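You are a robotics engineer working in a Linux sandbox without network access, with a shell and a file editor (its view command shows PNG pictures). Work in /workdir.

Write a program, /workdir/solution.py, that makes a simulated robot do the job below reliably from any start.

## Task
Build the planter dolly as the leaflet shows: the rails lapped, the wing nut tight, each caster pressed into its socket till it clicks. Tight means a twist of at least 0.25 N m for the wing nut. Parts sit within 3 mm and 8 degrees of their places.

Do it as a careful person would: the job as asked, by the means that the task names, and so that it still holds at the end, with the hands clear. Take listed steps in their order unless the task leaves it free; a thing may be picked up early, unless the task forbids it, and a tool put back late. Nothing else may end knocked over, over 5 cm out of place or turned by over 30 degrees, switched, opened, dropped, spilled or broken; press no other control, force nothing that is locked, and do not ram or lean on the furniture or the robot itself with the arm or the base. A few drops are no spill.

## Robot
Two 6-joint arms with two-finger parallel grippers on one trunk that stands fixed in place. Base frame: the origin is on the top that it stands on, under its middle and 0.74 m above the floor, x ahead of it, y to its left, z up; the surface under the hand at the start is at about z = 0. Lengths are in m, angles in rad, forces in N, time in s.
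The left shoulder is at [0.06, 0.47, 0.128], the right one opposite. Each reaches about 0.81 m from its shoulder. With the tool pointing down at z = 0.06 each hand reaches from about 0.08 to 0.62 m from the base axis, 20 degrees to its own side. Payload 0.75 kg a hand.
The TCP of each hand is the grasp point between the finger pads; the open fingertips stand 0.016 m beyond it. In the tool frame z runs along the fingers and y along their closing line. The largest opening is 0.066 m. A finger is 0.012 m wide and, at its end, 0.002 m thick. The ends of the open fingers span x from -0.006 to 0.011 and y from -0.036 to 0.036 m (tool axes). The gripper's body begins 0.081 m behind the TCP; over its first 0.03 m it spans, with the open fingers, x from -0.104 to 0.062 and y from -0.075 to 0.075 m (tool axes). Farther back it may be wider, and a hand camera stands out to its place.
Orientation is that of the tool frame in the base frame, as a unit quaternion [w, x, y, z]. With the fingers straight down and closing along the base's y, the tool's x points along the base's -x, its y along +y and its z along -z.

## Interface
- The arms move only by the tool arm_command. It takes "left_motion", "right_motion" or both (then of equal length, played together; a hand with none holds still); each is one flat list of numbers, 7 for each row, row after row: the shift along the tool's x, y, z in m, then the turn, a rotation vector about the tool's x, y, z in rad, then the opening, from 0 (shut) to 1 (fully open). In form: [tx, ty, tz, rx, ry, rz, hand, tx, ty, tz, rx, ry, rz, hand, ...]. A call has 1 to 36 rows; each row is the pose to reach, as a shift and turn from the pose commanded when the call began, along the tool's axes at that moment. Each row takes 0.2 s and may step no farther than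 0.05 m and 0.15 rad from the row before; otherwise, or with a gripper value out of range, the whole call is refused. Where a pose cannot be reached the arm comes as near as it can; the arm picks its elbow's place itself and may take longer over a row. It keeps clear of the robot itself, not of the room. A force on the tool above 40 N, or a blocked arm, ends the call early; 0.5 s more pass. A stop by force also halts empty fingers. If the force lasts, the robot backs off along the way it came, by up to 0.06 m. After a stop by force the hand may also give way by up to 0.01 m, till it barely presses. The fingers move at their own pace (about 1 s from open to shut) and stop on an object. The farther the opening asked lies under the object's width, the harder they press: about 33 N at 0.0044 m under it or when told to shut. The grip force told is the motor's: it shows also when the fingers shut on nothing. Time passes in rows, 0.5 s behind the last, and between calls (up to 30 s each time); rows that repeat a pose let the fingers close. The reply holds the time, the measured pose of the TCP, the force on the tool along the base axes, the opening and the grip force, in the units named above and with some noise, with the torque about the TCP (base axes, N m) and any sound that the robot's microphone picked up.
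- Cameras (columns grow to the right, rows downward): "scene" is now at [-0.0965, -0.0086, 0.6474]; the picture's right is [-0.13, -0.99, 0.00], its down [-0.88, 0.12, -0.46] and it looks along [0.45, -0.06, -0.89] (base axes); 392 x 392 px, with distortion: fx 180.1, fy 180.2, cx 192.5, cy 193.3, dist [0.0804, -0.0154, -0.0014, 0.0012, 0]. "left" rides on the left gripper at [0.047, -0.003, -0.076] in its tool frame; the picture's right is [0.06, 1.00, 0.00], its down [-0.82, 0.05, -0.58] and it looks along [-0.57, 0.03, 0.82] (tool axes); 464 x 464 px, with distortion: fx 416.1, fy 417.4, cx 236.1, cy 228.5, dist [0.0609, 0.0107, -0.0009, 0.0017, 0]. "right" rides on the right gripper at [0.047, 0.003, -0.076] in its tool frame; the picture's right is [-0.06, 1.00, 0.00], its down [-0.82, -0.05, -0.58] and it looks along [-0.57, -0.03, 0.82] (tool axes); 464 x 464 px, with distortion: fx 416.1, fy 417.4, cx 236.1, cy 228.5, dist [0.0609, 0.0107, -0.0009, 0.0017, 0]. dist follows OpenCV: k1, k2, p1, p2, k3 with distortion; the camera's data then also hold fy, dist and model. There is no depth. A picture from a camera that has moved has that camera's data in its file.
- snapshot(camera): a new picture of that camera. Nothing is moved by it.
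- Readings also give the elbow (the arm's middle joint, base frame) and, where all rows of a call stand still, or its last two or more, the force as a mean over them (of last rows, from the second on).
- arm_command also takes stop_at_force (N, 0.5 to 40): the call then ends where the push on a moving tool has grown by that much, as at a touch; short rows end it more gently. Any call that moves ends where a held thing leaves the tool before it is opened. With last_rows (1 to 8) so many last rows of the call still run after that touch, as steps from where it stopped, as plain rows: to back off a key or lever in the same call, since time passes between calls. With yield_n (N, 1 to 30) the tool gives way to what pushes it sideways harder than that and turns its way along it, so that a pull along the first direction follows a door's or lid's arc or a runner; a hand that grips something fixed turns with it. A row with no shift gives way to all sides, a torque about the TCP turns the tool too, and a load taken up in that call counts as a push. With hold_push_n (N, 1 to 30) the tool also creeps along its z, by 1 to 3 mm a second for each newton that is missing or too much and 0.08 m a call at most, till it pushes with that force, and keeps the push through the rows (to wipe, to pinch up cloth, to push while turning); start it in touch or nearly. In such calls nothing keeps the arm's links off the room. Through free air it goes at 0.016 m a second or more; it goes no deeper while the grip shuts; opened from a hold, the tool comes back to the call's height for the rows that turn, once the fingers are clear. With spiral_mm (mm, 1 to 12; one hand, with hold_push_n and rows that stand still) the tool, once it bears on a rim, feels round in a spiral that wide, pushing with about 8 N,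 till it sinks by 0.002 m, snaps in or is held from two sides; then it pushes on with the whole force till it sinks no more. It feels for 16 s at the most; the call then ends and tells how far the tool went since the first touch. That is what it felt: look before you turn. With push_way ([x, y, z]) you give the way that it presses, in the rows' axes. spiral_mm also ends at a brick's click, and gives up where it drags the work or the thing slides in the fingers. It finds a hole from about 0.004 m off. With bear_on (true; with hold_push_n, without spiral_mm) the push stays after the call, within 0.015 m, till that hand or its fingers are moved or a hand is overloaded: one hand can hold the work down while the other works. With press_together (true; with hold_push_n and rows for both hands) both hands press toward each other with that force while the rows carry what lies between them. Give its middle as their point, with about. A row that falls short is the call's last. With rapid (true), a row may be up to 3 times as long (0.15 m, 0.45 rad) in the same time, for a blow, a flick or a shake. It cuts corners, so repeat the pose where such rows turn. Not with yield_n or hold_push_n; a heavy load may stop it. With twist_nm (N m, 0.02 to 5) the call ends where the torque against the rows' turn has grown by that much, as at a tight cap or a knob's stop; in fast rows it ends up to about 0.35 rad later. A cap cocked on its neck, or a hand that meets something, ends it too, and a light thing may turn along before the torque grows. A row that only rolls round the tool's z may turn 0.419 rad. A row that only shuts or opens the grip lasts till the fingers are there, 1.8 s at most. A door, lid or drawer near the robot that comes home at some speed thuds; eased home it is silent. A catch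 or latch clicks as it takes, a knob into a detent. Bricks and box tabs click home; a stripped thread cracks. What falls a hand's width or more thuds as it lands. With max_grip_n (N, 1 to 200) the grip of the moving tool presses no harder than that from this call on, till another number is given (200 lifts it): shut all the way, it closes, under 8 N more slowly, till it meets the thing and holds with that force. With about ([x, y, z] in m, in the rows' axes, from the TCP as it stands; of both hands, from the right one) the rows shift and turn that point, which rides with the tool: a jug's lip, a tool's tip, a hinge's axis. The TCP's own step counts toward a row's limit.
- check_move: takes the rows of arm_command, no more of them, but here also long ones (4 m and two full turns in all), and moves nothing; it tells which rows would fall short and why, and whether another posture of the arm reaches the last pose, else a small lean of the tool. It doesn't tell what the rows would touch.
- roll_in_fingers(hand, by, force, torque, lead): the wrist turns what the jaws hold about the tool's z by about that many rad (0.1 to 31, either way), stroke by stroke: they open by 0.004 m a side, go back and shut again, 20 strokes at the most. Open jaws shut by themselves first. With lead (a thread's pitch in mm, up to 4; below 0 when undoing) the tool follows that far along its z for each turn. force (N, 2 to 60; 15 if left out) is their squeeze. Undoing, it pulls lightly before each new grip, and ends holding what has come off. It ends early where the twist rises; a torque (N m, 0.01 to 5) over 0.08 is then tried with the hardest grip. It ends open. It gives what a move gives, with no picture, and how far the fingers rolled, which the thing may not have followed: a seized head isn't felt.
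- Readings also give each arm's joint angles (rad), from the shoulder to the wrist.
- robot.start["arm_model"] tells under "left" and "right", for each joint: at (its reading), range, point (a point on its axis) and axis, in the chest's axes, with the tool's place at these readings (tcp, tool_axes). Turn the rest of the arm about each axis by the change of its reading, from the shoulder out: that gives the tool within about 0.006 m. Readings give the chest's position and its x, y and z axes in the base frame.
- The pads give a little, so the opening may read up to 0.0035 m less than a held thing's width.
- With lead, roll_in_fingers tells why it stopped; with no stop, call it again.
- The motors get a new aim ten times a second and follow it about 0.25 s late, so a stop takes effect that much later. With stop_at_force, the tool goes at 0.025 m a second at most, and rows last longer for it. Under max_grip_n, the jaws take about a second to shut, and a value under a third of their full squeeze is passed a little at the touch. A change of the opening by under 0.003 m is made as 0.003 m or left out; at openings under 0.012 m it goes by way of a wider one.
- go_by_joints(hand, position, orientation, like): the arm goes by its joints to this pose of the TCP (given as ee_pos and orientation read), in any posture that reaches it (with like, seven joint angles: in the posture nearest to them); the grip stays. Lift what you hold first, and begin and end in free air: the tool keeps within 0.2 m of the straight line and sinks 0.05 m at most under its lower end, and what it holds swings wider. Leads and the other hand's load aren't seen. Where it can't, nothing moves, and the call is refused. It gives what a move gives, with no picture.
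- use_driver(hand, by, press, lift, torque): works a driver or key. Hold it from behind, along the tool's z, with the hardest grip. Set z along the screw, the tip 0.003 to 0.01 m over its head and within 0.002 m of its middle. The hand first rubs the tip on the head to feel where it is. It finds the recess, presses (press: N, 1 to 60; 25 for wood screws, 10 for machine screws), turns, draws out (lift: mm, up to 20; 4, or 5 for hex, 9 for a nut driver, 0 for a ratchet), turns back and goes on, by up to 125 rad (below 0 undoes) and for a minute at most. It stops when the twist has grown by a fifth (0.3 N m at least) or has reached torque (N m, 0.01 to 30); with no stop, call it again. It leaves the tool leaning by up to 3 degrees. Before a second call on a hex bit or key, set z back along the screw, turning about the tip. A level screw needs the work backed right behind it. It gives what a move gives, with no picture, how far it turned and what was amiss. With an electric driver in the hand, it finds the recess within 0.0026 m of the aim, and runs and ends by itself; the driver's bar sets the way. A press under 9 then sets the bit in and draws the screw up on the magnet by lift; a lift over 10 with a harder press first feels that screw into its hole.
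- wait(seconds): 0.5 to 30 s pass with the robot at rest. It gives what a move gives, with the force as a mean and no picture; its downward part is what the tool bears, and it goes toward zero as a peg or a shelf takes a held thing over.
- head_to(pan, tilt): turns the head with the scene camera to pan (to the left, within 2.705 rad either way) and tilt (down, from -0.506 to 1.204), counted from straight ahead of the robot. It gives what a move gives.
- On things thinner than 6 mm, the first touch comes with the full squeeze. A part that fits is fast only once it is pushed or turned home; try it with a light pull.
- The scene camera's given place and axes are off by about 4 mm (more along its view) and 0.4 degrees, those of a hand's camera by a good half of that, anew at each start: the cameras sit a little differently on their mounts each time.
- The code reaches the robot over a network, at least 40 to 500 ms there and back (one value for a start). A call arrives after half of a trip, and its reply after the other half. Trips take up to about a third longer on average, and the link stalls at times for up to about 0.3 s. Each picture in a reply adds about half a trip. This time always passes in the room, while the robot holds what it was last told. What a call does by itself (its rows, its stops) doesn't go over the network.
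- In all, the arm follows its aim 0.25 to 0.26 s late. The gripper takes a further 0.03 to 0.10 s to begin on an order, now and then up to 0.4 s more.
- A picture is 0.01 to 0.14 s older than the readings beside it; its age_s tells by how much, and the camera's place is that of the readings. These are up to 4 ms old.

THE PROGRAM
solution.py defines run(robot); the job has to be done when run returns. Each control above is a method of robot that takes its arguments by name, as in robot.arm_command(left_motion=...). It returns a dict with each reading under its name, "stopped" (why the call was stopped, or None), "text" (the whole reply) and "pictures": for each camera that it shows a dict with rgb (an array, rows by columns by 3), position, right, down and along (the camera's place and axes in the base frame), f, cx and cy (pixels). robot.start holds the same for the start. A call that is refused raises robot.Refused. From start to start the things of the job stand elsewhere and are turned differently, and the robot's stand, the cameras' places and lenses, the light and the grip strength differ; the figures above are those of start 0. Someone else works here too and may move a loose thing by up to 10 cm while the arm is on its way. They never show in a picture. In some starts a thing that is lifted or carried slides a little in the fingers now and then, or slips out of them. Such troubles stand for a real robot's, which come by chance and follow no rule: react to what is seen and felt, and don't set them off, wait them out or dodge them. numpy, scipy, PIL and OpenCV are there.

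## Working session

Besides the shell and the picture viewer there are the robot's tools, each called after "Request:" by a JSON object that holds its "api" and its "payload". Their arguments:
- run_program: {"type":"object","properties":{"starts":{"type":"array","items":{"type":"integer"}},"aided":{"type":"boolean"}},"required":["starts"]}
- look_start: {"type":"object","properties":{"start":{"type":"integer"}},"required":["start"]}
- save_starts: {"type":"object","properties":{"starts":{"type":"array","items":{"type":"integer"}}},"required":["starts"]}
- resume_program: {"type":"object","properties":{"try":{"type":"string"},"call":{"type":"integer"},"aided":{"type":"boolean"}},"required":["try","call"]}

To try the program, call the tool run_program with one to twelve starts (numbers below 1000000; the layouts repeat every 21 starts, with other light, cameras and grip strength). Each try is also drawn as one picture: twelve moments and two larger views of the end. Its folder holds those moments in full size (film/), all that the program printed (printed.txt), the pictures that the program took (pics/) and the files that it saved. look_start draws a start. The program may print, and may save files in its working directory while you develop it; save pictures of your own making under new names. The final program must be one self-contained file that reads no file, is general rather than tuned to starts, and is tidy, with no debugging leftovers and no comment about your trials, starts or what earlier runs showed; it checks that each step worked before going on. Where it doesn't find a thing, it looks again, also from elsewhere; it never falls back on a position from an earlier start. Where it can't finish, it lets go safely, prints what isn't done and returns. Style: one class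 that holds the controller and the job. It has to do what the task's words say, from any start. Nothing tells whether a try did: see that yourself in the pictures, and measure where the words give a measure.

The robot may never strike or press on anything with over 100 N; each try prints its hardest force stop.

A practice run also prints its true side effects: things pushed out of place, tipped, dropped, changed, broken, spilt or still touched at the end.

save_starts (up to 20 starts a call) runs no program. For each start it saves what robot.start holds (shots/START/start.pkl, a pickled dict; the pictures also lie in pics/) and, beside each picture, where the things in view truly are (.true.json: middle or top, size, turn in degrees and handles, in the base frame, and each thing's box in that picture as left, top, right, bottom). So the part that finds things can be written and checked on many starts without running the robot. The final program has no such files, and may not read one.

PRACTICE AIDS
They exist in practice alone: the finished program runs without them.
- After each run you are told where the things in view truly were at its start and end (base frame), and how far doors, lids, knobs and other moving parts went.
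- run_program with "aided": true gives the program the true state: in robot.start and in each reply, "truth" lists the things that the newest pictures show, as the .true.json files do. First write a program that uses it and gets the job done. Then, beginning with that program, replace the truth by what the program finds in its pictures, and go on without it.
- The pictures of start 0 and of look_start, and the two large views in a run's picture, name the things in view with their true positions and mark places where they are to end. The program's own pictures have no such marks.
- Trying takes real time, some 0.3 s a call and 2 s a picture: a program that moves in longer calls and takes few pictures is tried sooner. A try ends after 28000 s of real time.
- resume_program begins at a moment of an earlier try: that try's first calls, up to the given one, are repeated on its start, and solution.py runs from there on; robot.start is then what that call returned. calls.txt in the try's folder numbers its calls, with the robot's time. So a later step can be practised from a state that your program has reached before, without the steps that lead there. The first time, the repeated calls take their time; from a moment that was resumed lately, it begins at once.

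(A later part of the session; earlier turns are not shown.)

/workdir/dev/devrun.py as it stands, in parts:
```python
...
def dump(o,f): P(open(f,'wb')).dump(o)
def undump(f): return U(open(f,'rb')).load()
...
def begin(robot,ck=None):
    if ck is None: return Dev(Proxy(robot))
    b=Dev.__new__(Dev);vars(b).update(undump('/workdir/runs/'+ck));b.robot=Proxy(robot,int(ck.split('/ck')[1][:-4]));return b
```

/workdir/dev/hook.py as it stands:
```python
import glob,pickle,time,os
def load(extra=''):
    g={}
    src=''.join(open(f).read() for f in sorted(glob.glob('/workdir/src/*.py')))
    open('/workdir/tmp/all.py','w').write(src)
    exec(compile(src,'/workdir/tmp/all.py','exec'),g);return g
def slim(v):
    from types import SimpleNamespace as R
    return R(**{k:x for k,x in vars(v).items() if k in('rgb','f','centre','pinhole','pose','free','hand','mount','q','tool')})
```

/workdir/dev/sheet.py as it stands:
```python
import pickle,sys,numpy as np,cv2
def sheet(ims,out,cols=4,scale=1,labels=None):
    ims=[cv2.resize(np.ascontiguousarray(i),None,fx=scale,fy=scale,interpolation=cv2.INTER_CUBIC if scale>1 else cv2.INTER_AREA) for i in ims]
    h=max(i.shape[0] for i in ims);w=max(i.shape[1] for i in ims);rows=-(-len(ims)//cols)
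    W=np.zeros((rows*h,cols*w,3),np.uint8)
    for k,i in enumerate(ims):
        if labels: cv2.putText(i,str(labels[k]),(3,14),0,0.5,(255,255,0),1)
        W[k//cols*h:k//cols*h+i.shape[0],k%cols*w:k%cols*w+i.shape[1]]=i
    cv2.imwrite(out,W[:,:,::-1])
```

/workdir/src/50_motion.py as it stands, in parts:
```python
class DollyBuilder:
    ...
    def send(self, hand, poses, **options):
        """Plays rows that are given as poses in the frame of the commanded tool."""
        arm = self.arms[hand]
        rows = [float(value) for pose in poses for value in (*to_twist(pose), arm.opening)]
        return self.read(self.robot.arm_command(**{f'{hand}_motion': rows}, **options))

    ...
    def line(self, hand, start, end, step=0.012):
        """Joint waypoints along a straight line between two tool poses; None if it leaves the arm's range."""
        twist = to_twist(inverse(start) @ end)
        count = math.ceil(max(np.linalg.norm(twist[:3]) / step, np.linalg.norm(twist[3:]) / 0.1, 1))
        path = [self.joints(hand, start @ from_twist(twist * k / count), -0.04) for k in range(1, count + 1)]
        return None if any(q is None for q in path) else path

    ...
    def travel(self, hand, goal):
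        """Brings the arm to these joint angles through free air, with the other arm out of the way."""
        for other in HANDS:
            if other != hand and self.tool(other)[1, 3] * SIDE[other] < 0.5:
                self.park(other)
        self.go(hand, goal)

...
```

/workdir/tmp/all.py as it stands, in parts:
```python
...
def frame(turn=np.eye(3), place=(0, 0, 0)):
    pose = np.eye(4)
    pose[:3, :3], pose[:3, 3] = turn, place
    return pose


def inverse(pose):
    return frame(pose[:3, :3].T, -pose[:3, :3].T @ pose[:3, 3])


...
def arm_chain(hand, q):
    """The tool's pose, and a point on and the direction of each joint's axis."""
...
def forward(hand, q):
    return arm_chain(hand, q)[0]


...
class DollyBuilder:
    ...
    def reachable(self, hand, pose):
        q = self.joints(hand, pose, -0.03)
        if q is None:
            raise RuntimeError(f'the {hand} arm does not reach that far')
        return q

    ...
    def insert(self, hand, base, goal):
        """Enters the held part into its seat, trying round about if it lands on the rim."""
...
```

```bash
cd /workdir; cat > solution.py <<'E'
import sys; sys.path.insert(0,'/workdir/dev')
from devrun import *
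def run(robot):
    b=begin(robot,'011_start0/ck47.pkl');log=[];hand='right';arm=b.arms[hand]
    b.travel(hand,b.reachable(hand,frame(rz(-40*DEG)@TOOL_DOWN,(0.22,-0.1,0.12))))
    qc=arm.q+sag(hand,arm.q)+arm.play
    def go(dq,n=1):
        nonlocal qc
        into=inverse(forward(hand,qc));r=b.send(hand,[into@forward(hand,qc+dq*k/n) for k in range(1,n+1)]);qc=qc+dq
        log.append((qc.copy(),arm.q.copy(),np.array(r[hand+'_joint angles']),np.r_[r[hand+'_contact_force'],r[hand+'_moment']],r['time_s']))
    for j,s in ((0,2),(1,6),(2,3),(4,2.5)):
        for d in [1]*8+[0,0]+[-1]*12+[0,0]+[1]*10:
            go(np.eye(6)[j]*d*s/1000)
    rng=np.random.default_rng(0)
    for k in range(60): go(np.r_[rng.normal(size=3)*[6,22,12],0,0,0]/1000,1+k%3)
    dump(log,'log.pkl')
E
cat > dev/plot.py <<'E'
import numpy as np,cv2
def plot(series,size=(500,300),title=''):
    """series: list of (x,y,colour,line)"""
    X=np.concatenate([s[0] for s in series]);Y=np.concatenate([s[1] for s in series]);im=np.full((size[1],size[0],3),255,np.uint8)
    def px(x,y): return np.c_[40+(np.array(x)-X.min())/(np.ptp(X)+1e-9)*(size[0]-50),size[1]-20-(np.array(y)-Y.min())/(np.ptp(Y)+1e-9)*(size[1]-40)].astype(np.int32)
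    for v in np.linspace(Y.min(),Y.max(),6):
        p=px([X.min()],[v])[0];cv2.line(im,tuple(p),(size[0],p[1]),(225,225,225));cv2.putText(im,'%.3g'%v,(0,p[1]),0,.35,(0,0,0))
    for v in np.linspace(X.min(),X.max(),6):
        p=px([v],[Y.min()])[0];cv2.putText(im,'%.3g'%v,(p[0]-15,size[1]-4),0,.35,(0,0,0))
    for x,y,c,l in series:
        P=px(x,y)
        if l: cv2.polylines(im,[P],False,c)
        for p in P: cv2.circle(im,tuple(p),2,c,-1)
    cv2.putText(im,title,(60,14),0,.45,(0,0,0));return im
E
```

```text
(no output)
```

Request:
{"api": "resume_program", "payload": {"try": "runs/011_start0", "call": 47}}

```text
start 0: the program ran to its end; ended at 284 s after 197 calls; force stops 0; side effects: none; picture: runs/022_start0/film.png
truly, at the start (base frame, m): bolt rail middle [0.341, -0.106, 0.02], turned 89.0 degrees; cross rail middle [0.108, 0.145, 0.013], turned -89.0 degrees; caster socket middle [0.491, 0.0, 0.016], turned -178.0 degrees; caster socket middle [0.212, 0.246, 0.016], turned 173.0 degrees; caster socket middle [0.377, 0.341, 0.016], turned -5.0 degrees; caster socket middle [0.29, 0.005, 0.016], turned -105.0 degrees; wing nut middle [0.145, -0.063, 0.009], turned 42.0 degrees; stem caster middle [0.445, -0.238, 0.013], turned 138.0 degrees; stem caster middle [0.255, -0.09, 0.013], turned -168.0 degrees; stem caster middle [0.402, -0.243, 0.013], turned -20.0 degrees; stem caster middle [0.401, -0.59, 0.013], turned 159.0 degrees; socket block middle [0.28, 0.125, 0.013], turned -90.0 degrees; caster block middle [0.337, -0.4, 0.018], turned -67.0 degrees; caster block middle [0.215, -0.415, 0.018], turned -90.0 degrees; leaflet middle [0.648, -0.276, 0.133], turned -85.0 degrees
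truly, at the end (base frame, m): bolt rail middle [0.341, -0.106, 0.02], turned 89.0 degrees; cross rail middle [0.108, 0.145, 0.013], turned -89.0 degrees; caster socket middle [0.491, 0.0, 0.016], turned -178.0 degrees; caster socket middle [0.212, 0.246, 0.016], turned 173.0 degrees; caster socket middle [0.377, 0.341, 0.016], turned -5.0 degrees; caster socket middle [0.29, 0.005, 0.016], turned -105.0 degrees; wing nut middle [0.145, -0.063, 0.009], turned 42.0 degrees; stem caster middle [0.255, -0.09, 0.013], turned -168.0 degrees; caster block middle [0.215, -0.415, 0.018], turned -90.0 degrees; caster block middle [0.337, -0.4, 0.018], turned -67.0 degrees; socket block middle [0.28, 0.125, 0.013], turned -90.0 degrees; leaflet middle [0.648, -0.276, 0.133], turned -85.0 degrees
```

```bash
cd /workdir; cat > dev/c5.py <<'E'
from devrun import *
from plot import plot
from sheet import sheet
L=undump(sys.argv[1]+'/log.pkl');qc,q,raw,w,t=(np.array(c) for c in zip(*L));n=np.arange(len(q))
lag=(qc-q-np.array([sag('right',x) for x in q]))*1000
ims=[plot([(n,(qc[:,j]-qc[0,j])*1000+lag[0,j],(255,0,0),1),(n,(q[:,j]-q[0,j])*1000,(0,0,255),1),(n,lag[:,j],(0,160,0),1)],(1400,230),f'joint {j+1}') for j in range(6)]
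sheet(ims,'tmp/a.png',1)
E
python3 dev/c5.py runs/022_start0
```

```text
(no output)
```

View /workdir/tmp/a.png

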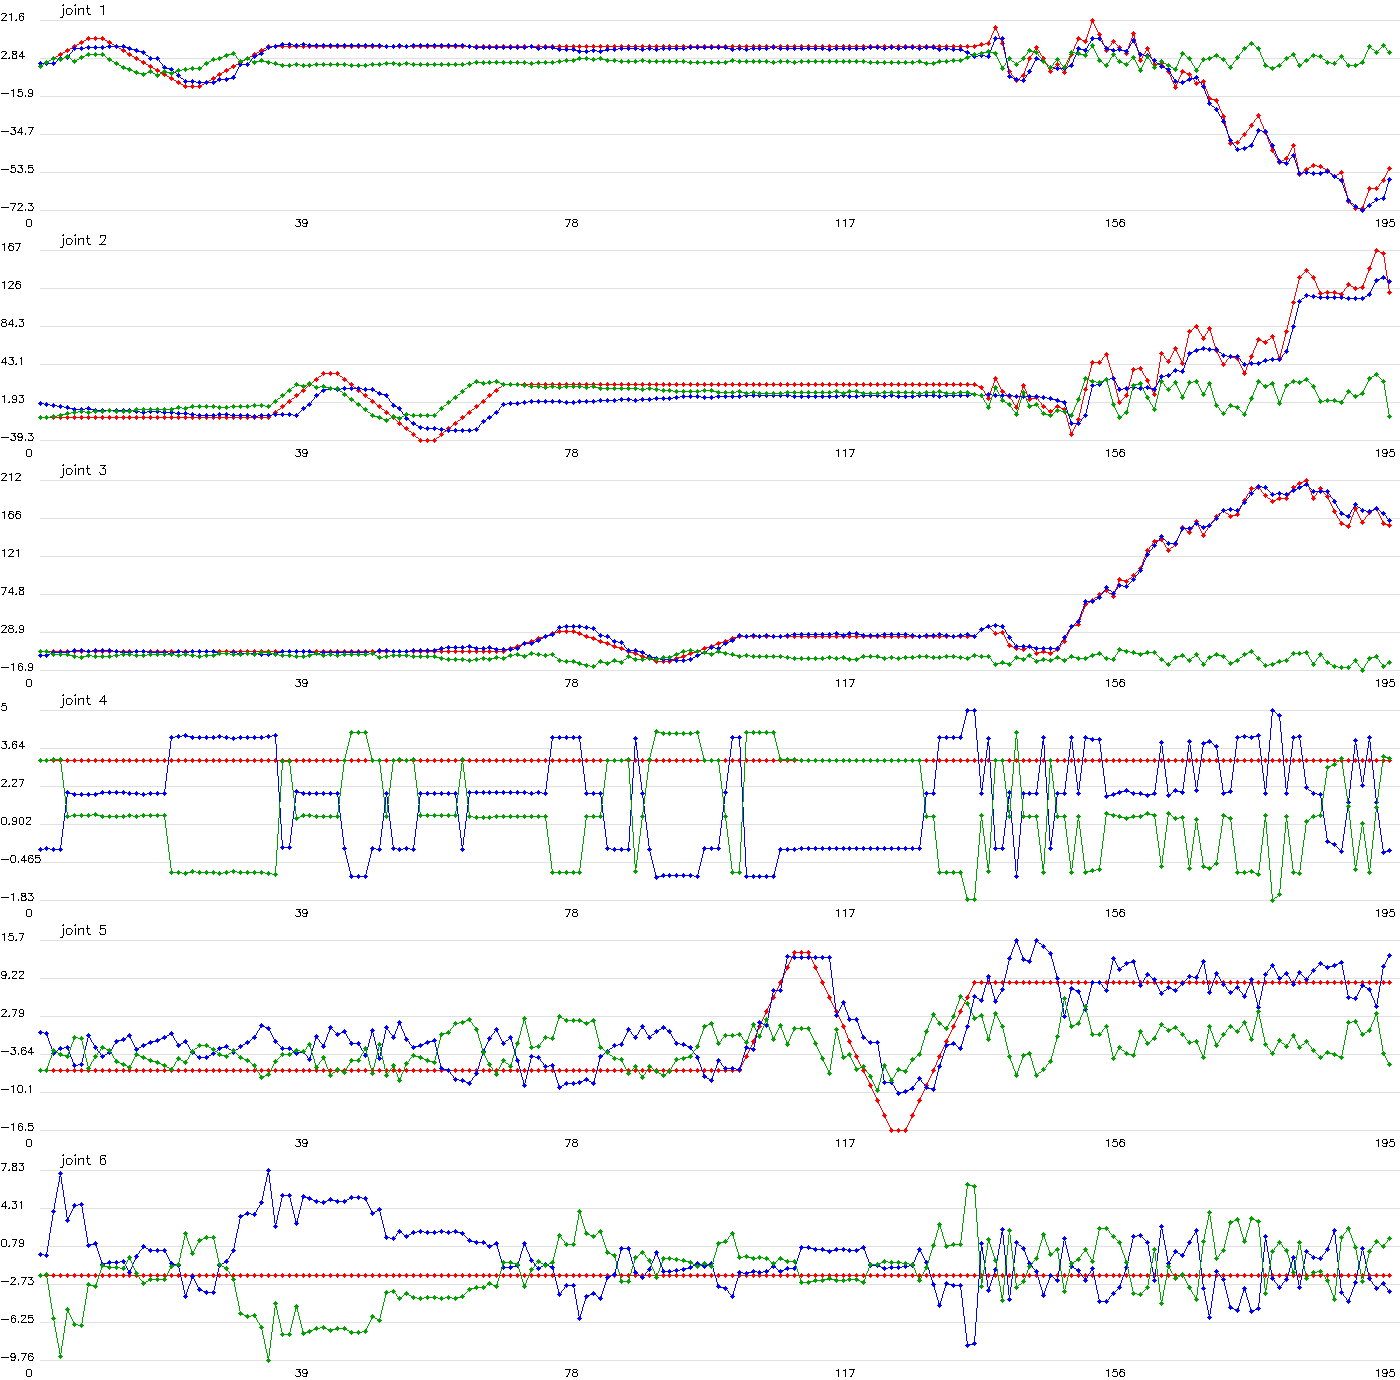

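```bash
cd /workdir; cat > dev/c6.py <<'E'
from devrun import *
from plot import plot
from sheet import sheet
L=undump(sys.argv[1]+'/log.pkl');qc,q,raw,w,t=(np.array(c) for c in zip(*L));n=np.arange(len(q))
lag=(qc-q-np.array([sag('right',x) for x in q]))*1000;dq=np.diff(q,axis=0,prepend=q[:1])*1000
tau=[]
for x,W in zip(q,w):
    tool,P,A=arm_chain('right',x);tau.append(-np.c_[np.cross(A,tool[:3,3]-P),A]@W)
tau=np.array(tau);ims=[]
for j,(a,b) in ((0,(0,34)),(1,(34,68)),(2,(68,102)),(4,(102,136))):
    s=slice(a,b);ims.append(plot([((qc[s,j]-qc[a,j])*1000,(q[s,j]-qc[a,j]+sag('right',q[a])[j])*1000,(0,0,255),1)],(460,330),f'joint {j+1} q vs cmd'))
    ims.append(plot([(dq[136:,j],lag[136:,j],(255,0,0),0),(dq[s,j],lag[s,j],(0,0,255),0)],(460,330),'lag vs dq'))
    ims.append(plot([(lag[136:,j],tau[136:,j],(255,0,0),0),(lag[s,j],tau[s,j],(0,0,255),0)],(460,330),'tau vs lag'))
sheet(ims,'tmp/a.png',3)
E
python3 dev/c6.py runs/022_start0
```

```text
(no output)
```

View /workdir/tmp/a.png

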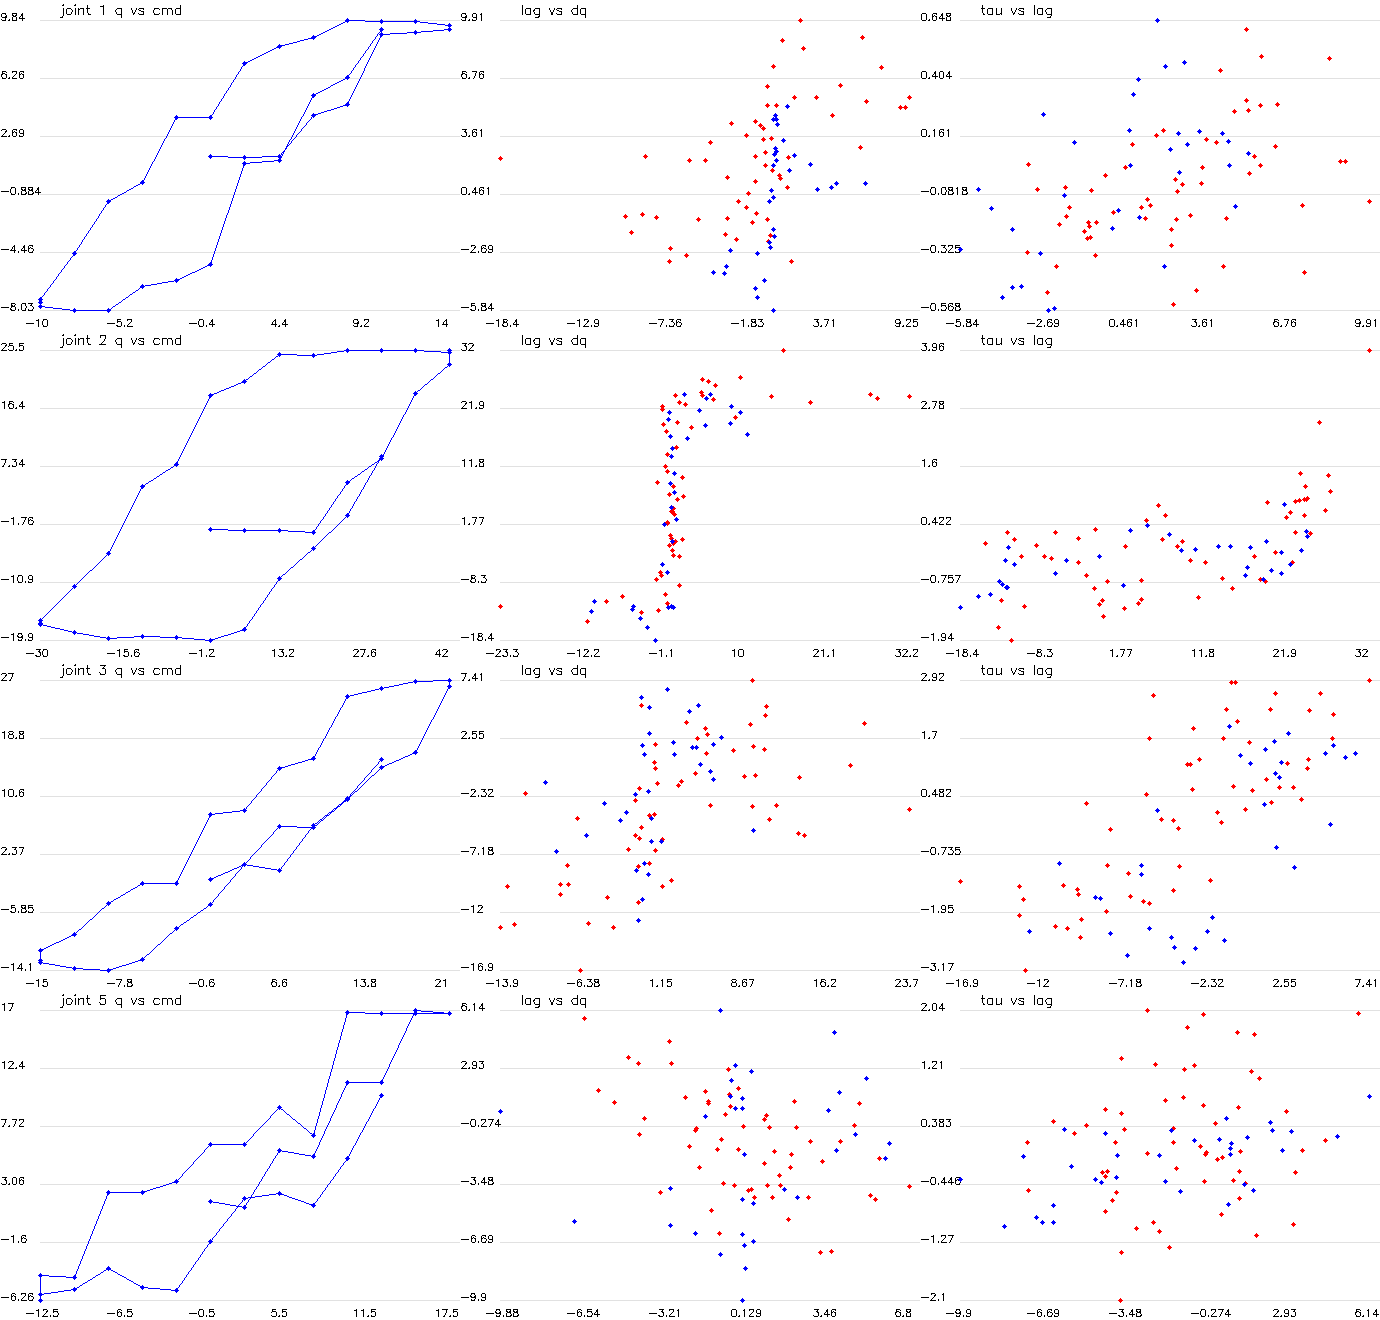

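```bash
cd /workdir; ls; ls -la src dev; wc -l src/*.py; cat solution.py
```

```text
dev
mont.py
pics
runs
shots
solution.py
src
start0
tmp
dev:
total 180
drwxr-xr-x 3 agent agent 4096 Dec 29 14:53 .
drwxr-xr-x 9 agent agent 4096 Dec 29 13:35 ..
drwxr-xr-x 2 agent agent 4096 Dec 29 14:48 __pycache__
-rw-r--r-- 1 agent agent 1638 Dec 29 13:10 an1.py
-rw-r--r-- 1 agent agent 1368 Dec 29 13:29 an10.py
-rw-r--r-- 1 agent agent  744 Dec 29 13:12 an2.py
-rw-r--r-- 1 agent agent 1250 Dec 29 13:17 an3.py
-rw-r--r-- 1 agent agent 1770 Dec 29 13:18 an4.py
-rw-r--r-- 1 agent agent  350 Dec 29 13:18 an5.py
-rw-r--r-- 1 agent agent 3516 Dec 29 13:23 an6.py
-rw-r--r-- 1 agent agent  672 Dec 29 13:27 an7.py
-rw-r--r-- 1 agent agent  912 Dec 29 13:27 an8.py
-rw-r--r-- 1 agent agent 1515 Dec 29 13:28 an9.py
-rw-r--r-- 1 agent agent  978 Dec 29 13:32 b1.py
-rw-r--r-- 1 agent agent 3476 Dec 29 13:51 b10.py
-rw-r--r-- 1 agent agent 1113 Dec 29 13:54 b11.py
-rw-r--r-- 1 agent agent  976 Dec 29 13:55 b12.py
-rw-r--r-- 1 agent agent  624 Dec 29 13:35 b2.py
-rw-r--r-- 1 agent agent 1356 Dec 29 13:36 b3.py
-rw-r--r-- 1 agent agent 2544 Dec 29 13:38 b4.py
-rw-r--r-- 1 agent agent  373 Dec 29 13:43 b5.py
-rw-r--r-- 1 agent agent  886 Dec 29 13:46 b6.py
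-rw-r--r-- 1 agent agent 1687 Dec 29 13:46 b7.py
-rw-r--r-- 1 agent agent 1511 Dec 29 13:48 b8.py
-rw-r--r-- 1 agent agent  749 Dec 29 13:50 b9.py
-rw-r--r-- 1 agent agent  576 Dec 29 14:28 c1.py
-rw-r--r-- 1 agent agent  333 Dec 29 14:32 c2.py
-rw-r--r-- 1 agent agent 1015 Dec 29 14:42 c3.py
-rw-r--r-- 1 agent agent  162 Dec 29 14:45 c4.py
-rw-r--r-- 1 agent agent  411 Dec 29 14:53 c5.py
-rw-r--r-- 1 agent agent  869 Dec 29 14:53 c6.py
-rw-r--r-- 1 agent agent 2137 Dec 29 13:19 cad.py
-rw-r--r-- 1 agent agent 3673 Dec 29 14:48 devrun.py
-rw-r--r-- 1 agent agent  160 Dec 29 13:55 ed.py
-rw-r--r-- 1 agent agent  429 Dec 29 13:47 hook.py
-rw-r--r-- 1 agent agent 1972 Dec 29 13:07 kin.py
-rw-r--r-- 1 agent agent  275 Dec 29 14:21 m.py
-rw-r--r-- 1 agent agent 4280 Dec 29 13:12 mot.py
-rw-r--r-- 1 agent agent  914 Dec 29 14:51 plot.py
-rw-r--r-- 1 agent agent  570 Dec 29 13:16 sheet.py
-rw-r--r-- 1 agent agent  242 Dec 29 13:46 truth.py
-rw-r--r-- 1 agent agent 9124 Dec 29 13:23 vis.py

src:
total 108
drwxr-xr-x 2 agent agent 4096 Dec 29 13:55 .
drwxr-xr-x 9 agent agent 4096 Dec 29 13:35 ..
-rw-r--r-- 1 agent agent 5460 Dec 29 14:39 10_geometry.py
-rw-r--r-- 1 agent agent 7249 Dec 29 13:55 20_shapes.py
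-rw-r--r-- 1 agent agent 3951 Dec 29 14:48 22_kinds.py
-rw-r--r-- 1 agent agent 8477 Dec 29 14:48 30_vision.py
-rw-r--r-- 1 agent agent 4919 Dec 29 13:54 32_specks.py
-rw-r--r-- 1 agent agent 8127 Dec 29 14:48 34_search.py
-rw-r--r-- 1 agent agent  811 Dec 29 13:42 40_helpers.py
-rw-r--r-- 1 agent agent 3430 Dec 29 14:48 42_grasps.py
-rw-r--r-- 1 agent agent 8687 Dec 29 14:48 50_motion.py
-rw-r--r-- 1 agent agent 7972 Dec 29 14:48 60_look.py
-rw-r--r-- 1 agent agent 8271 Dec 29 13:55 70_plan.py
-rw-r--r-- 1 agent agent 6496 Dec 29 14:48 80_hands.py
-rw-r--r-- 1 agent agent 2641 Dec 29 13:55 90_job.py
  155 src/10_geometry.py
  138 src/20_shapes.py
   77 src/22_kinds.py
  153 src/30_vision.py
   87 src/32_specks.py
  152 src/34_search.py
   20 src/40_helpers.py
   82 src/42_grasps.py
  170 src/50_motion.py
  141 src/60_look.py
  132 src/70_plan.py
  128 src/80_hands.py
   48 src/90_job.py
 1483 total
import sys; sys.path.insert(0,'/workdir/dev')
from devrun import *
def run(robot):
    b=begin(robot,'011_start0/ck47.pkl');log=[];hand='right';arm=b.arms[hand]
    b.travel(hand,b.reachable(hand,frame(rz(-40*DEG)@TOOL_DOWN,(0.22,-0.1,0.12))))
    qc=arm.q+sag(hand,arm.q)+arm.play
    def go(dq,n=1):
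        nonlocal qc
        into=inverse(forward(hand,qc));r=b.send(hand,[into@forward(hand,qc+dq*k/n) for k in range(1,n+1)]);qc=qc+dq
        log.append((qc.copy(),arm.q.copy(),np.array(r[hand+'_joint angles']),np.r_[r[hand+'_contact_force'],r[hand+'_moment']],r['time_s']))
    for j,s in ((0,2),(1,6),(2,3),(4,2.5)):
        for d in [1]*8+[0,0]+[-1]*12+[0,0]+[1]*10:
            go(np.eye(6)[j]*d*s/1000)
    rng=np.random.default_rng(0)
    for k in range(60): go(np.r_[rng.normal(size=3)*[6,22,12],0,0,0]/1000,1+k%3)
    dump(log,'log.pkl')
```

```bash
cd /workdir; cat src/0*.py src/10_*.py src/20_*.py src/22_*.py
```

```text
"""Builds the planter dolly: laps the rails, tightens the wing nut, sets the sockets, presses in the casters.

The hand cameras survey the table. Specks of the table top that show in several pictures calibrate both
arms, and shape models fitted to the pictures' edges give the parts' poses. Every grasp is planned against
a height map of what was seen, and every step is checked by sight and feel before the next one begins.
"""
import itertools
import math
from types import SimpleNamespace as Record

import cv2
import numpy as np
from scipy.spatial import ConvexHull
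from scipy.spatial.transform import Rotation

MM = 0.001
DEG = math.pi / 180
UP = np.array([0.0, 0.0, 1.0])


# ---------------------------------------------------------------- rigid motions

def rx(angle):
    c, s = math.cos(angle), math.sin(angle)
    return np.array([[1, 0, 0], [0, c, -s], [0, s, c]])


def ry(angle):
    c, s = math.cos(angle), math.sin(angle)
    return np.array([[c, 0, s], [0, 1, 0], [-s, 0, c]])


def rz(angle):
    c, s = math.cos(angle), math.sin(angle)
    return np.array([[c, -s, 0], [s, c, 0], [0, 0, 1]])


def frame(turn=np.eye(3), place=(0, 0, 0)):
    pose = np.eye(4)
    pose[:3, :3], pose[:3, 3] = turn, place
    return pose


def inverse(pose):
    return frame(pose[:3, :3].T, -pose[:3, :3].T @ pose[:3, 3])


def shifted(pose, by):
    return frame(pose[:3, :3], pose[:3, 3] + by)


def apply(pose, points):
    return np.asarray(points) @ pose[:3, :3].T + pose[:3, 3]


def from_twist(twist):
    return frame(cv2.Rodrigues(np.array(twist[3:], float))[0], twist[:3])


def to_twist(pose):
    return np.r_[pose[:3, 3], Rotation.from_matrix(pose[:3, :3]).as_rotvec()]


def unit(vectors):
    return vectors / np.maximum(np.linalg.norm(vectors, axis=-1, keepdims=True), 1e-12)


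def wrap(angle, period=2 * math.pi):
    return (angle + period / 2) % period - period / 2


def heading(pose):
    return math.atan2(pose[1, 0], pose[0, 0])


def apart(a, b):
    """Distance and angle between two poses."""
    cosine = (np.trace(a[:3, :3].T @ b[:3, :3]) - 1) / 2
    return np.linalg.norm(a[:3, 3] - b[:3, 3]), math.acos(np.clip(cosine, -1, 1))


# ---------------------------------------------------------------- the arms

HANDS = ('left', 'right')
SIDE = {'left': 1, 'right': -1}
SHOULDER = {hand: np.array([0.06, 0.47 * SIDE[hand], 0.128]) for hand in HANDS}
READING_SIGN = {'left': np.array([-1, 1, 1, -1, 1, -1]), 'right': np.ones(6)}
UPPER_ARM, FOREARM, WRIST_TO_TCP = np.array([0.05955, 0, 0.3]), 0.3, 0.1997
JOINT_LOW = np.array([-2.6, -1.6, 0.5, -2.0, 0.3, -2.95])
JOINT_HIGH = np.array([2.6, 1.17, 2.85, 2.0, 2.12, 2.95])
JOINT_PLAY = np.array([3.3, 17, 7.5, 3.2, 4.5, 3.2]) / 1000
JOINT_STIFFNESS = np.array([200, 200, 200, 60, 60, 60])
TOOL_DOWN = np.diag([-1.0, 1.0, -1.0])


def arm_chain(hand, q):
    """The tool's pose, and a point on and the direction of each joint's axis."""
    base = rz(q[0])
    upper = base @ ry(q[1])
    fore = upper @ ry(q[2])
    rolled = fore @ rz(q[3])
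    tool = rolled @ ry(q[4]) @ rz(q[5])
    elbow = SHOULDER[hand] + upper @ UPPER_ARM
    wrist = elbow + fore[:, 2] * FOREARM
    points = np.array([SHOULDER[hand], SHOULDER[hand], elbow, wrist, wrist, wrist])
    axes = np.array([UP, base[:, 1], base[:, 1], fore[:, 2], rolled[:, 1], tool[:, 2]])
    return frame(tool, wrist + tool[:, 2] * WRIST_TO_TCP), points, axes


def forward(hand, q):
    return arm_chain(hand, q)[0]


def backward(hand, pose):
    """The elbow-up joint angles that give this tool pose; None if it is out of reach."""
    x, y, z = pose[:3, 3] - pose[:3, 2] * WRIST_TO_TCP - SHOULDER[hand]
    out, upper, kink = math.hypot(x, y), math.hypot(*UPPER_ARM), math.atan2(UPPER_ARM[0], UPPER_ARM[2])
    cosine = (out * out + z * z - upper * upper - FOREARM ** 2) / (2 * upper * FOREARM)
    if abs(cosine) >= 1:
        return None
    bend = math.acos(cosine)
    pan = math.atan2(y, x)
    lift = math.atan2(out, z) - math.atan2(FOREARM * math.sin(bend), upper + FOREARM * cosine) - kink
    wrist = (rz(pan) @ ry(lift + bend + kink)).T @ pose[:3, :3]
    return np.array([pan, lift, bend + kink, math.atan2(wrist[1, 2], wrist[0, 2]),
                     math.acos(np.clip(wrist[2, 2], -1, 1)), math.atan2(wrist[2, 1], -wrist[2, 0])])


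def nearby_joints(hand, q, pose):
    """The joint angles that give a pose very near to that of q."""
    tool, points, axes = arm_chain(hand, q)
    slope = np.c_[np.cross(axes, tool[:3, 3] - points), axes].T
    miss = np.r_[pose[:3, 3] - tool[:3, 3], to_twist(pose @ inverse(tool))[3:]]
    return q + np.linalg.lstsq(slope, miss, rcond=1e-3)[0]


def sag(hand, q):
    """How far each soft joint's command has to lie beyond its angle to carry the arm's weight."""
    tool, points, axes = arm_chain(hand, q)
    tool_lever = np.cross(axes, tool[:3, 3] - points)[:, 2]
    wrist_lever = np.cross(axes, points[4] - points)[:, 2]
    return tool_lever * [0, 0.02, 0.012, 0.037, 0.015, 0] + wrist_lever * [0, 0.018, 0.008, 0, 0, 0]


def bearing(hand, q, force):
    """The step of the command, in the tool frame, that makes a blocked tool press straight down with this force."""
    tool, points, axes = arm_chain(hand, q)
    lever = np.cross(axes, tool[:3, 3] - points)[:, 2]
    return inverse(tool) @ forward(hand, q - force * lever / JOINT_STIFFNESS)


def opening_for(width):
    return float(np.interp(width / MM, [0, 10, 20, 32.8, 50, 66], [0, 0.15, 0.3, 0.5, 0.75, 1]))


# ---------------------------------------------------------------- shapes (drawn in mm, kept in m)

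def solid(corners):
    corners = np.asarray(corners, float) * MM
    middle = (corners.max(0) + corners.min(0)) / 2
    hull = ConvexHull(corners)
    return Record(corners=corners[hull.vertices], faces=corners[hull.simplices], middle=middle,
                  planes=np.unique(np.round(hull.equations, 6), axis=0),
                  radius=np.linalg.norm(corners - middle, axis=1).max())


def skin(solids, spacing):
    """Points spread over the faces of convex solids."""
    points = []
    for face in np.concatenate([s.faces for s in solids]):
        n = math.ceil(np.linalg.norm(face - np.roll(face, 1, 0), axis=1).max() / spacing)
        shares = [(i, j, n - i - j) for i in range(n + 1) for j in range(n + 1 - i)]
        points.append(np.array(shares) @ face / n)
    points = np.concatenate([s.corners for s in solids] + points)
    return points[np.unique(np.round(points / spacing * 1.5), axis=0, return_index=True)[1]]


def lathe(profile, at=(0, 0, 0), axes=(0, 1, 2), sides=32, creases=True, cuts=()):
    """A turned piece. profile: (radius, height) up its outside; cuts: where a new convex part begins."""
    def point(radius, height, angle):
        return np.array([radius * math.cos(angle), radius * math.sin(angle), height])[list(axes)]

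    step = 2 * math.pi / sides
    slopes = np.diff(np.array(profile, float), axis=0)
    normals = unit(np.c_[slopes[:, 1], -slopes[:, 0]])
    edges = []
    for angle, (k, corner) in itertools.product(np.arange(sides) * step, enumerate(profile[:-1])):
        start = point(*corner, angle) + at
        if k > 0 and corner[0] > 0:
            edges.append((start, point(*corner, angle + step) + at, point(*normals[k - 1], angle + step / 2),
                          point(*normals[k], angle + step / 2), creases and normals[k - 1] @ normals[k] < 0.9))
        if normals[k][0] > 0.1:
            edges.append((start, point(*profile[k + 1], angle) + at, point(*normals[k], angle - step / 2),
                          point(*normals[k], angle + step / 2), False))
    return edges, [[point(*corner, n * step) + at for corner in profile[i:j] for n in range(sides)]
                   for i, j in itertools.pairwise([0, *cuts, len(profile)])]


def prism(outline, y0, y1, convex_parts=None):
    """An outline of (x, z) corners, anticlockwise, pulled from y0 to y1."""
    sides = np.roll(outline, -1, 0) - np.array(outline, float)
    normals = unit(np.c_[sides[:, 1], np.zeros(len(sides)), -sides[:, 0]])
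    edges = []
    for k, ((x, z), (dx, dz)) in enumerate(zip(outline, sides)):
        edges += [((x, y0, z), (x + dx, y0, z + dz), normals[k], (0, -1, 0), True),
                  ((x, y1, z), (x + dx, y1, z + dz), normals[k], (0, 1, 0), True),
                  ((x, y0, z), (x, y1, z), normals[k - 1], normals[k], normals[k - 1] @ normals[k] < 0.5)]
    return edges, [[(x, y, z) for x, z in part for y in (y0, y1)] for part in convex_parts or [outline]]


def rim(centre, radius, normal=(0, 0, 1)):
    """A circle drawn on a face: the mouth of a hole or the edge of a hub."""
    across = np.array([1.0, 0, 0]), np.cross(normal, [1.0, 0, 0])
    points = [centre + radius * (math.cos(a) * across[0] + math.sin(a) * across[1])
              for a in np.linspace(0, 2 * math.pi, 25)]
    return [(a, b, normal, normal, True) for a, b in itertools.pairwise(points)], []


def box(x0, x1, z0, z1):
    return [(x0, z0), (x1, z0), (x1, z1), (x0, z1)]


def shape(*pieces):
    edges = [edge for piece in pieces for edge in piece[0]]
    start, end, left, right, crease = (np.array(column, float) for column in zip(*edges))
    solids = [solid(corners) for piece in pieces for corners in piece[1]]
    corners = np.concatenate([s.corners for s in solids])
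    middle = (corners.max(0) + corners.min(0)) / 2
    return Record(start=start * MM, end=end * MM, left=left, right=right, crease=crease, solids=solids,
                  corners=corners, middle=middle, radius=np.linalg.norm(corners - middle, axis=1).max(),
                  skin=skin(solids, 7 * MM))


def rail(with_bolt):
    notch = [(-150, 0), (150, 0), (150, 26), (23.1, 26), (23.1, 13), (-23.1, 13), (-23.1, 26), (-150, 26)]
    ends = [box(-150, -23.1, 0, 26), box(23.1, 150, 0, 26)]
    holes = [rim((x, 0, 26), 7.75) for x in (-125, 125)]
    if with_bolt:
        bolt = lathe([(4, 13), (4, 38.8), (2.8, 40), (0, 40)], sides=20, creases=False)
        return prism(notch, -22.5, 22.5, ends + [box(-150, 150, 0, 13)]), bolt, *holes
    flipped = [(x, 26 - z) for x, z in notch[::-1]]
    return prism(flipped, -22.5, 22.5, ends + [box(-150, 150, 13, 26)]), rim((0, 0, 26), 4.35), *holes


def crosswise(piece):
    edges, solids = piece
    turn = rz(90 * DEG).T
    return [(*(np.array(edge[:4]) @ turn), edge[4]) for edge in edges], [np.array(corners) @ turn for corners in solids]


def socket_shape():
    body = lathe([(0, 0), (6.4, 0), (7.4, 1), (7.4, 19), (12, 19), (12, 31), (0, 31)], cuts=(4,))
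    return shape(body, rim((0, 0, 31), 5.7))


def nut_shape():
    wing = [(7, 3.1), (14.1, 5.9), (20.2, 14.7), (20.5, 17), (18.7, 21.5), (16.2, 22.9), (11.2, 21.7), (7, 13.7)]
    return shape(lathe([(0, 0), (8.7, 0), (8.7, 12.6), (0, 12.6)]), prism(wing, -1.75, 1.75),
                 prism([(-x, z) for x, z in wing[::-1]], -1.75, 1.75),
                 rim((0, 0, 12.6), 4), rim((0, 0, 0), 4.8, (0, 0, -1)))


def caster_shape():
    """The origin is under the collar, the stem points down, and the wheel's axle runs along y."""
    stem = [(0, -25.4), (3.3, -25.4), (3.3, 0), (8.55, 0), (8.55, 4.05), (13, 4.05), (13, 9.45), (0, 9.45)]
    fork = [(-11.8, 9.45), (13.9, 9.45)] + [(12.5 + 6.5 * math.cos(a * DEG), 35.5 + 6.5 * math.sin(a * DEG))
                                            for a in (-10, 25, 60, 95, 130, 155)]
    tyre = [(0, -9.6), (20, -9.6), (23, -6.6), (23, 6.6), (20, 9.6), (0, 9.6)]
    return shape(lathe(stem, sides=24, cuts=(3, 5)), prism(fork, 10.8, 12.3), prism(fork, -12.3, -10.8),
                 lathe(tyre, (12.5, 0, 35.5), (1, 2, 0), creases=False),
                 *[rim((12.5, 9.6 * side, 35.5), 15.35, (0, side, 0)) for side in (-1, 1)])


def block_shape(length, width, height, holes, radius):
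    return shape(prism(box(-length / 2, length / 2, 0, height), -width / 2, width / 2),
                 *[rim((x, 0, height), radius) for x in holes])


def finger_solid(side, width):
    """One finger in the tool frame, with the jaws this far apart."""
    sections = [(16, -0.5, 10, 0, 2), (-36, -24, 27, 4, 25), (-48, -25, 26, 5, 28), (-70, -19, 21, 6, 28)]
    return solid([(x, side * (y + width / MM / 2), z) for z, x0, x1, y0, y1 in sections
                  for x in (x0, x1) for y in (y0, y1)])


def gripper_body():
    """Slide, camera, motor, bracket and wrist in the tool frame, each with some room to spare."""
    bracket = [(-108, -86), (-127, -119), (-78, -146), (-50, -110)]
    parts = [(box(-26, 26, -103, -66), 82), (box(36, 70, -98, -66), 16), (box(-48, 18, -141, -91), 36),
             (bracket, 32), (box(-46, 46, -240, -129), 46)]
    return [solid([(x, y, z) for x, z in outline for y in (-half, half)]) for outline, half in parts]


# ---------------------------------------------------------------- the things on the table

def rest(tip=0, height=0, period=360):
    """A way to lie on a level top: tipped about x, raised, and looking the same again after a turn of period."""
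    return Record(pose=frame(rx(tip * DEG), (0, 0, height * MM)), period=period * DEG)


def kind(name, model, colour=None, count=0, rests=(rest(period=180),), hue=0):
    return Record(name=name, shape=model, colour=colour, count=count, rests=rests, hue=hue)


TABLE, GREY, WOOD, ORANGE = range(4)
RAIL_TOP, HOLE_SPAN, BOLT_TOP = 26 * MM, 125 * MM, 40 * MM
SOCKET_NECK, SOCKET_HEIGHT, STEM_LENGTH = 19 * MM, 31 * MM, 25.4 * MM

BOLT_RAIL = kind('bolt rail', shape(*rail(with_bolt=True)), WOOD, 1, hue=1)
CROSS_RAIL = kind('cross rail', shape(*rail(with_bolt=False)), WOOD, 1, hue=-1)
FRAME = kind('lapped rails', shape(*rail(with_bolt=True), *map(crosswise, rail(with_bolt=False))), WOOD, 1)
SOCKET_BLOCK = kind('socket block', block_shape(199, 44, 26, (-75, -25, 25, 75), 7.75), WOOD, 1)
CASTER_BLOCK = kind('caster block', block_shape(141, 70, 36, (-49, 49), 4.3), WOOD, 2)
SOCKET = kind('socket', socket_shape(), ORANGE, 4, (rest(period=0), rest(90, 12), rest(180, 31, 0)))
NUT = kind('wing nut', nut_shape(), GREY, 1, (rest(90, 8.7), rest(period=180), rest(180, 22.9, 180)))
CASTER = kind('caster', caster_shape(), GREY, 4, (rest(90, 12.8), rest(-90, 12.8)))
LEAFLET = kind('leaflet', shape(prism([(0, 0), (193, 0), (165, 265), (150, 265)], -210, 210)), GREY, 1, (rest(),))
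KINDS = LEAFLET, BOLT_RAIL, CROSS_RAIL, CASTER_BLOCK, SOCKET_BLOCK, SOCKET, CASTER, NUT
MAST = kind('camera mast', shape(lathe([(0, 0), (65, 0), (65, 30), (40, 30), (40, 700), (0, 700)], sides=12, cuts=(3,))))
ARM_BASE = kind('arm base', shape(lathe([(0, 0), (114, 0), (114, 25), (75, 25), (75, 170), (0, 170)], sides=12, cuts=(3,))))
UNSEEN = kind('unseen things', shape(prism([(-200, 0), (850, 0), (850, 350), (620, 350), (500, 80), (-200, 80)], -900, 900,
                                           [box(-200, 850, 0, 80), [(500, 80), (850, 80), (850, 350), (620, 350)]])))


def thing(of_kind, pose):
    """built: it is on the dolly and moves with it; done: it is home and fast."""
    return Record(kind=of_kind, pose=pose, built=False, done=False)


def middle_of(item):
    return apply(item.pose, item.kind.shape.middle)


# ---------------------------------------------------------------- height maps

MAP_ORIGIN, MAP_CELL, MAP_SIZE = np.array([-0.2, -0.9]), 2 * MM, (525, 900)


def cell_of(points):
    cells = np.rint((points[..., :2] - MAP_ORIGIN) / MAP_CELL).astype(int)
    return cells[..., 0].clip(0, MAP_SIZE[0] - 1), cells[..., 1].clip(0, MAP_SIZE[1] - 1)


def height_map(things):
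    """The height of the highest thing over each cell of the table."""
    heights = np.zeros(MAP_SIZE, np.float32)
    for item in things:
        for part in item.kind.shape.solids:
            corners = apply(item.pose, part.corners)
            (x0, x1), (y0, y1) = cell_of(np.array([corners.min(0), corners.max(0)]))
            places = np.dstack(np.mgrid[x0:x1 + 1, y0:y1 + 1]) * MAP_CELL + MAP_ORIGIN
            normals = part.planes[:, :3] @ item.pose[:3, :3].T
            room = normals @ item.pose[:3, 3] - part.planes[:, 3] + 0.7 * MM * np.hypot(*normals[:, :2].T)
            level = (room - places @ normals[:, :2].T) / np.where(np.abs(normals[:, 2]) < 1e-6, 1e-6, normals[:, 2])
            roofs = normals[:, 2] > -1e-6
            top, bottom = level[..., roofs].min(2), level[..., ~roofs].max(2)
            patch = heights[x0:x1 + 1, y0:y1 + 1]
            np.maximum(patch, np.where(top > bottom, top, 0), out=patch)
    return heights


def widened(heights, margin):
    return cv2.dilate(heights, disc(round(margin / MAP_CELL)))


def headroom(heights, points):
    """How far the lowest of these points stays over what is under it."""
    return (points[..., 2] - heights[cell_of(points)]).min(-1)

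cat: 'src/0*.py': No such file or directory
```

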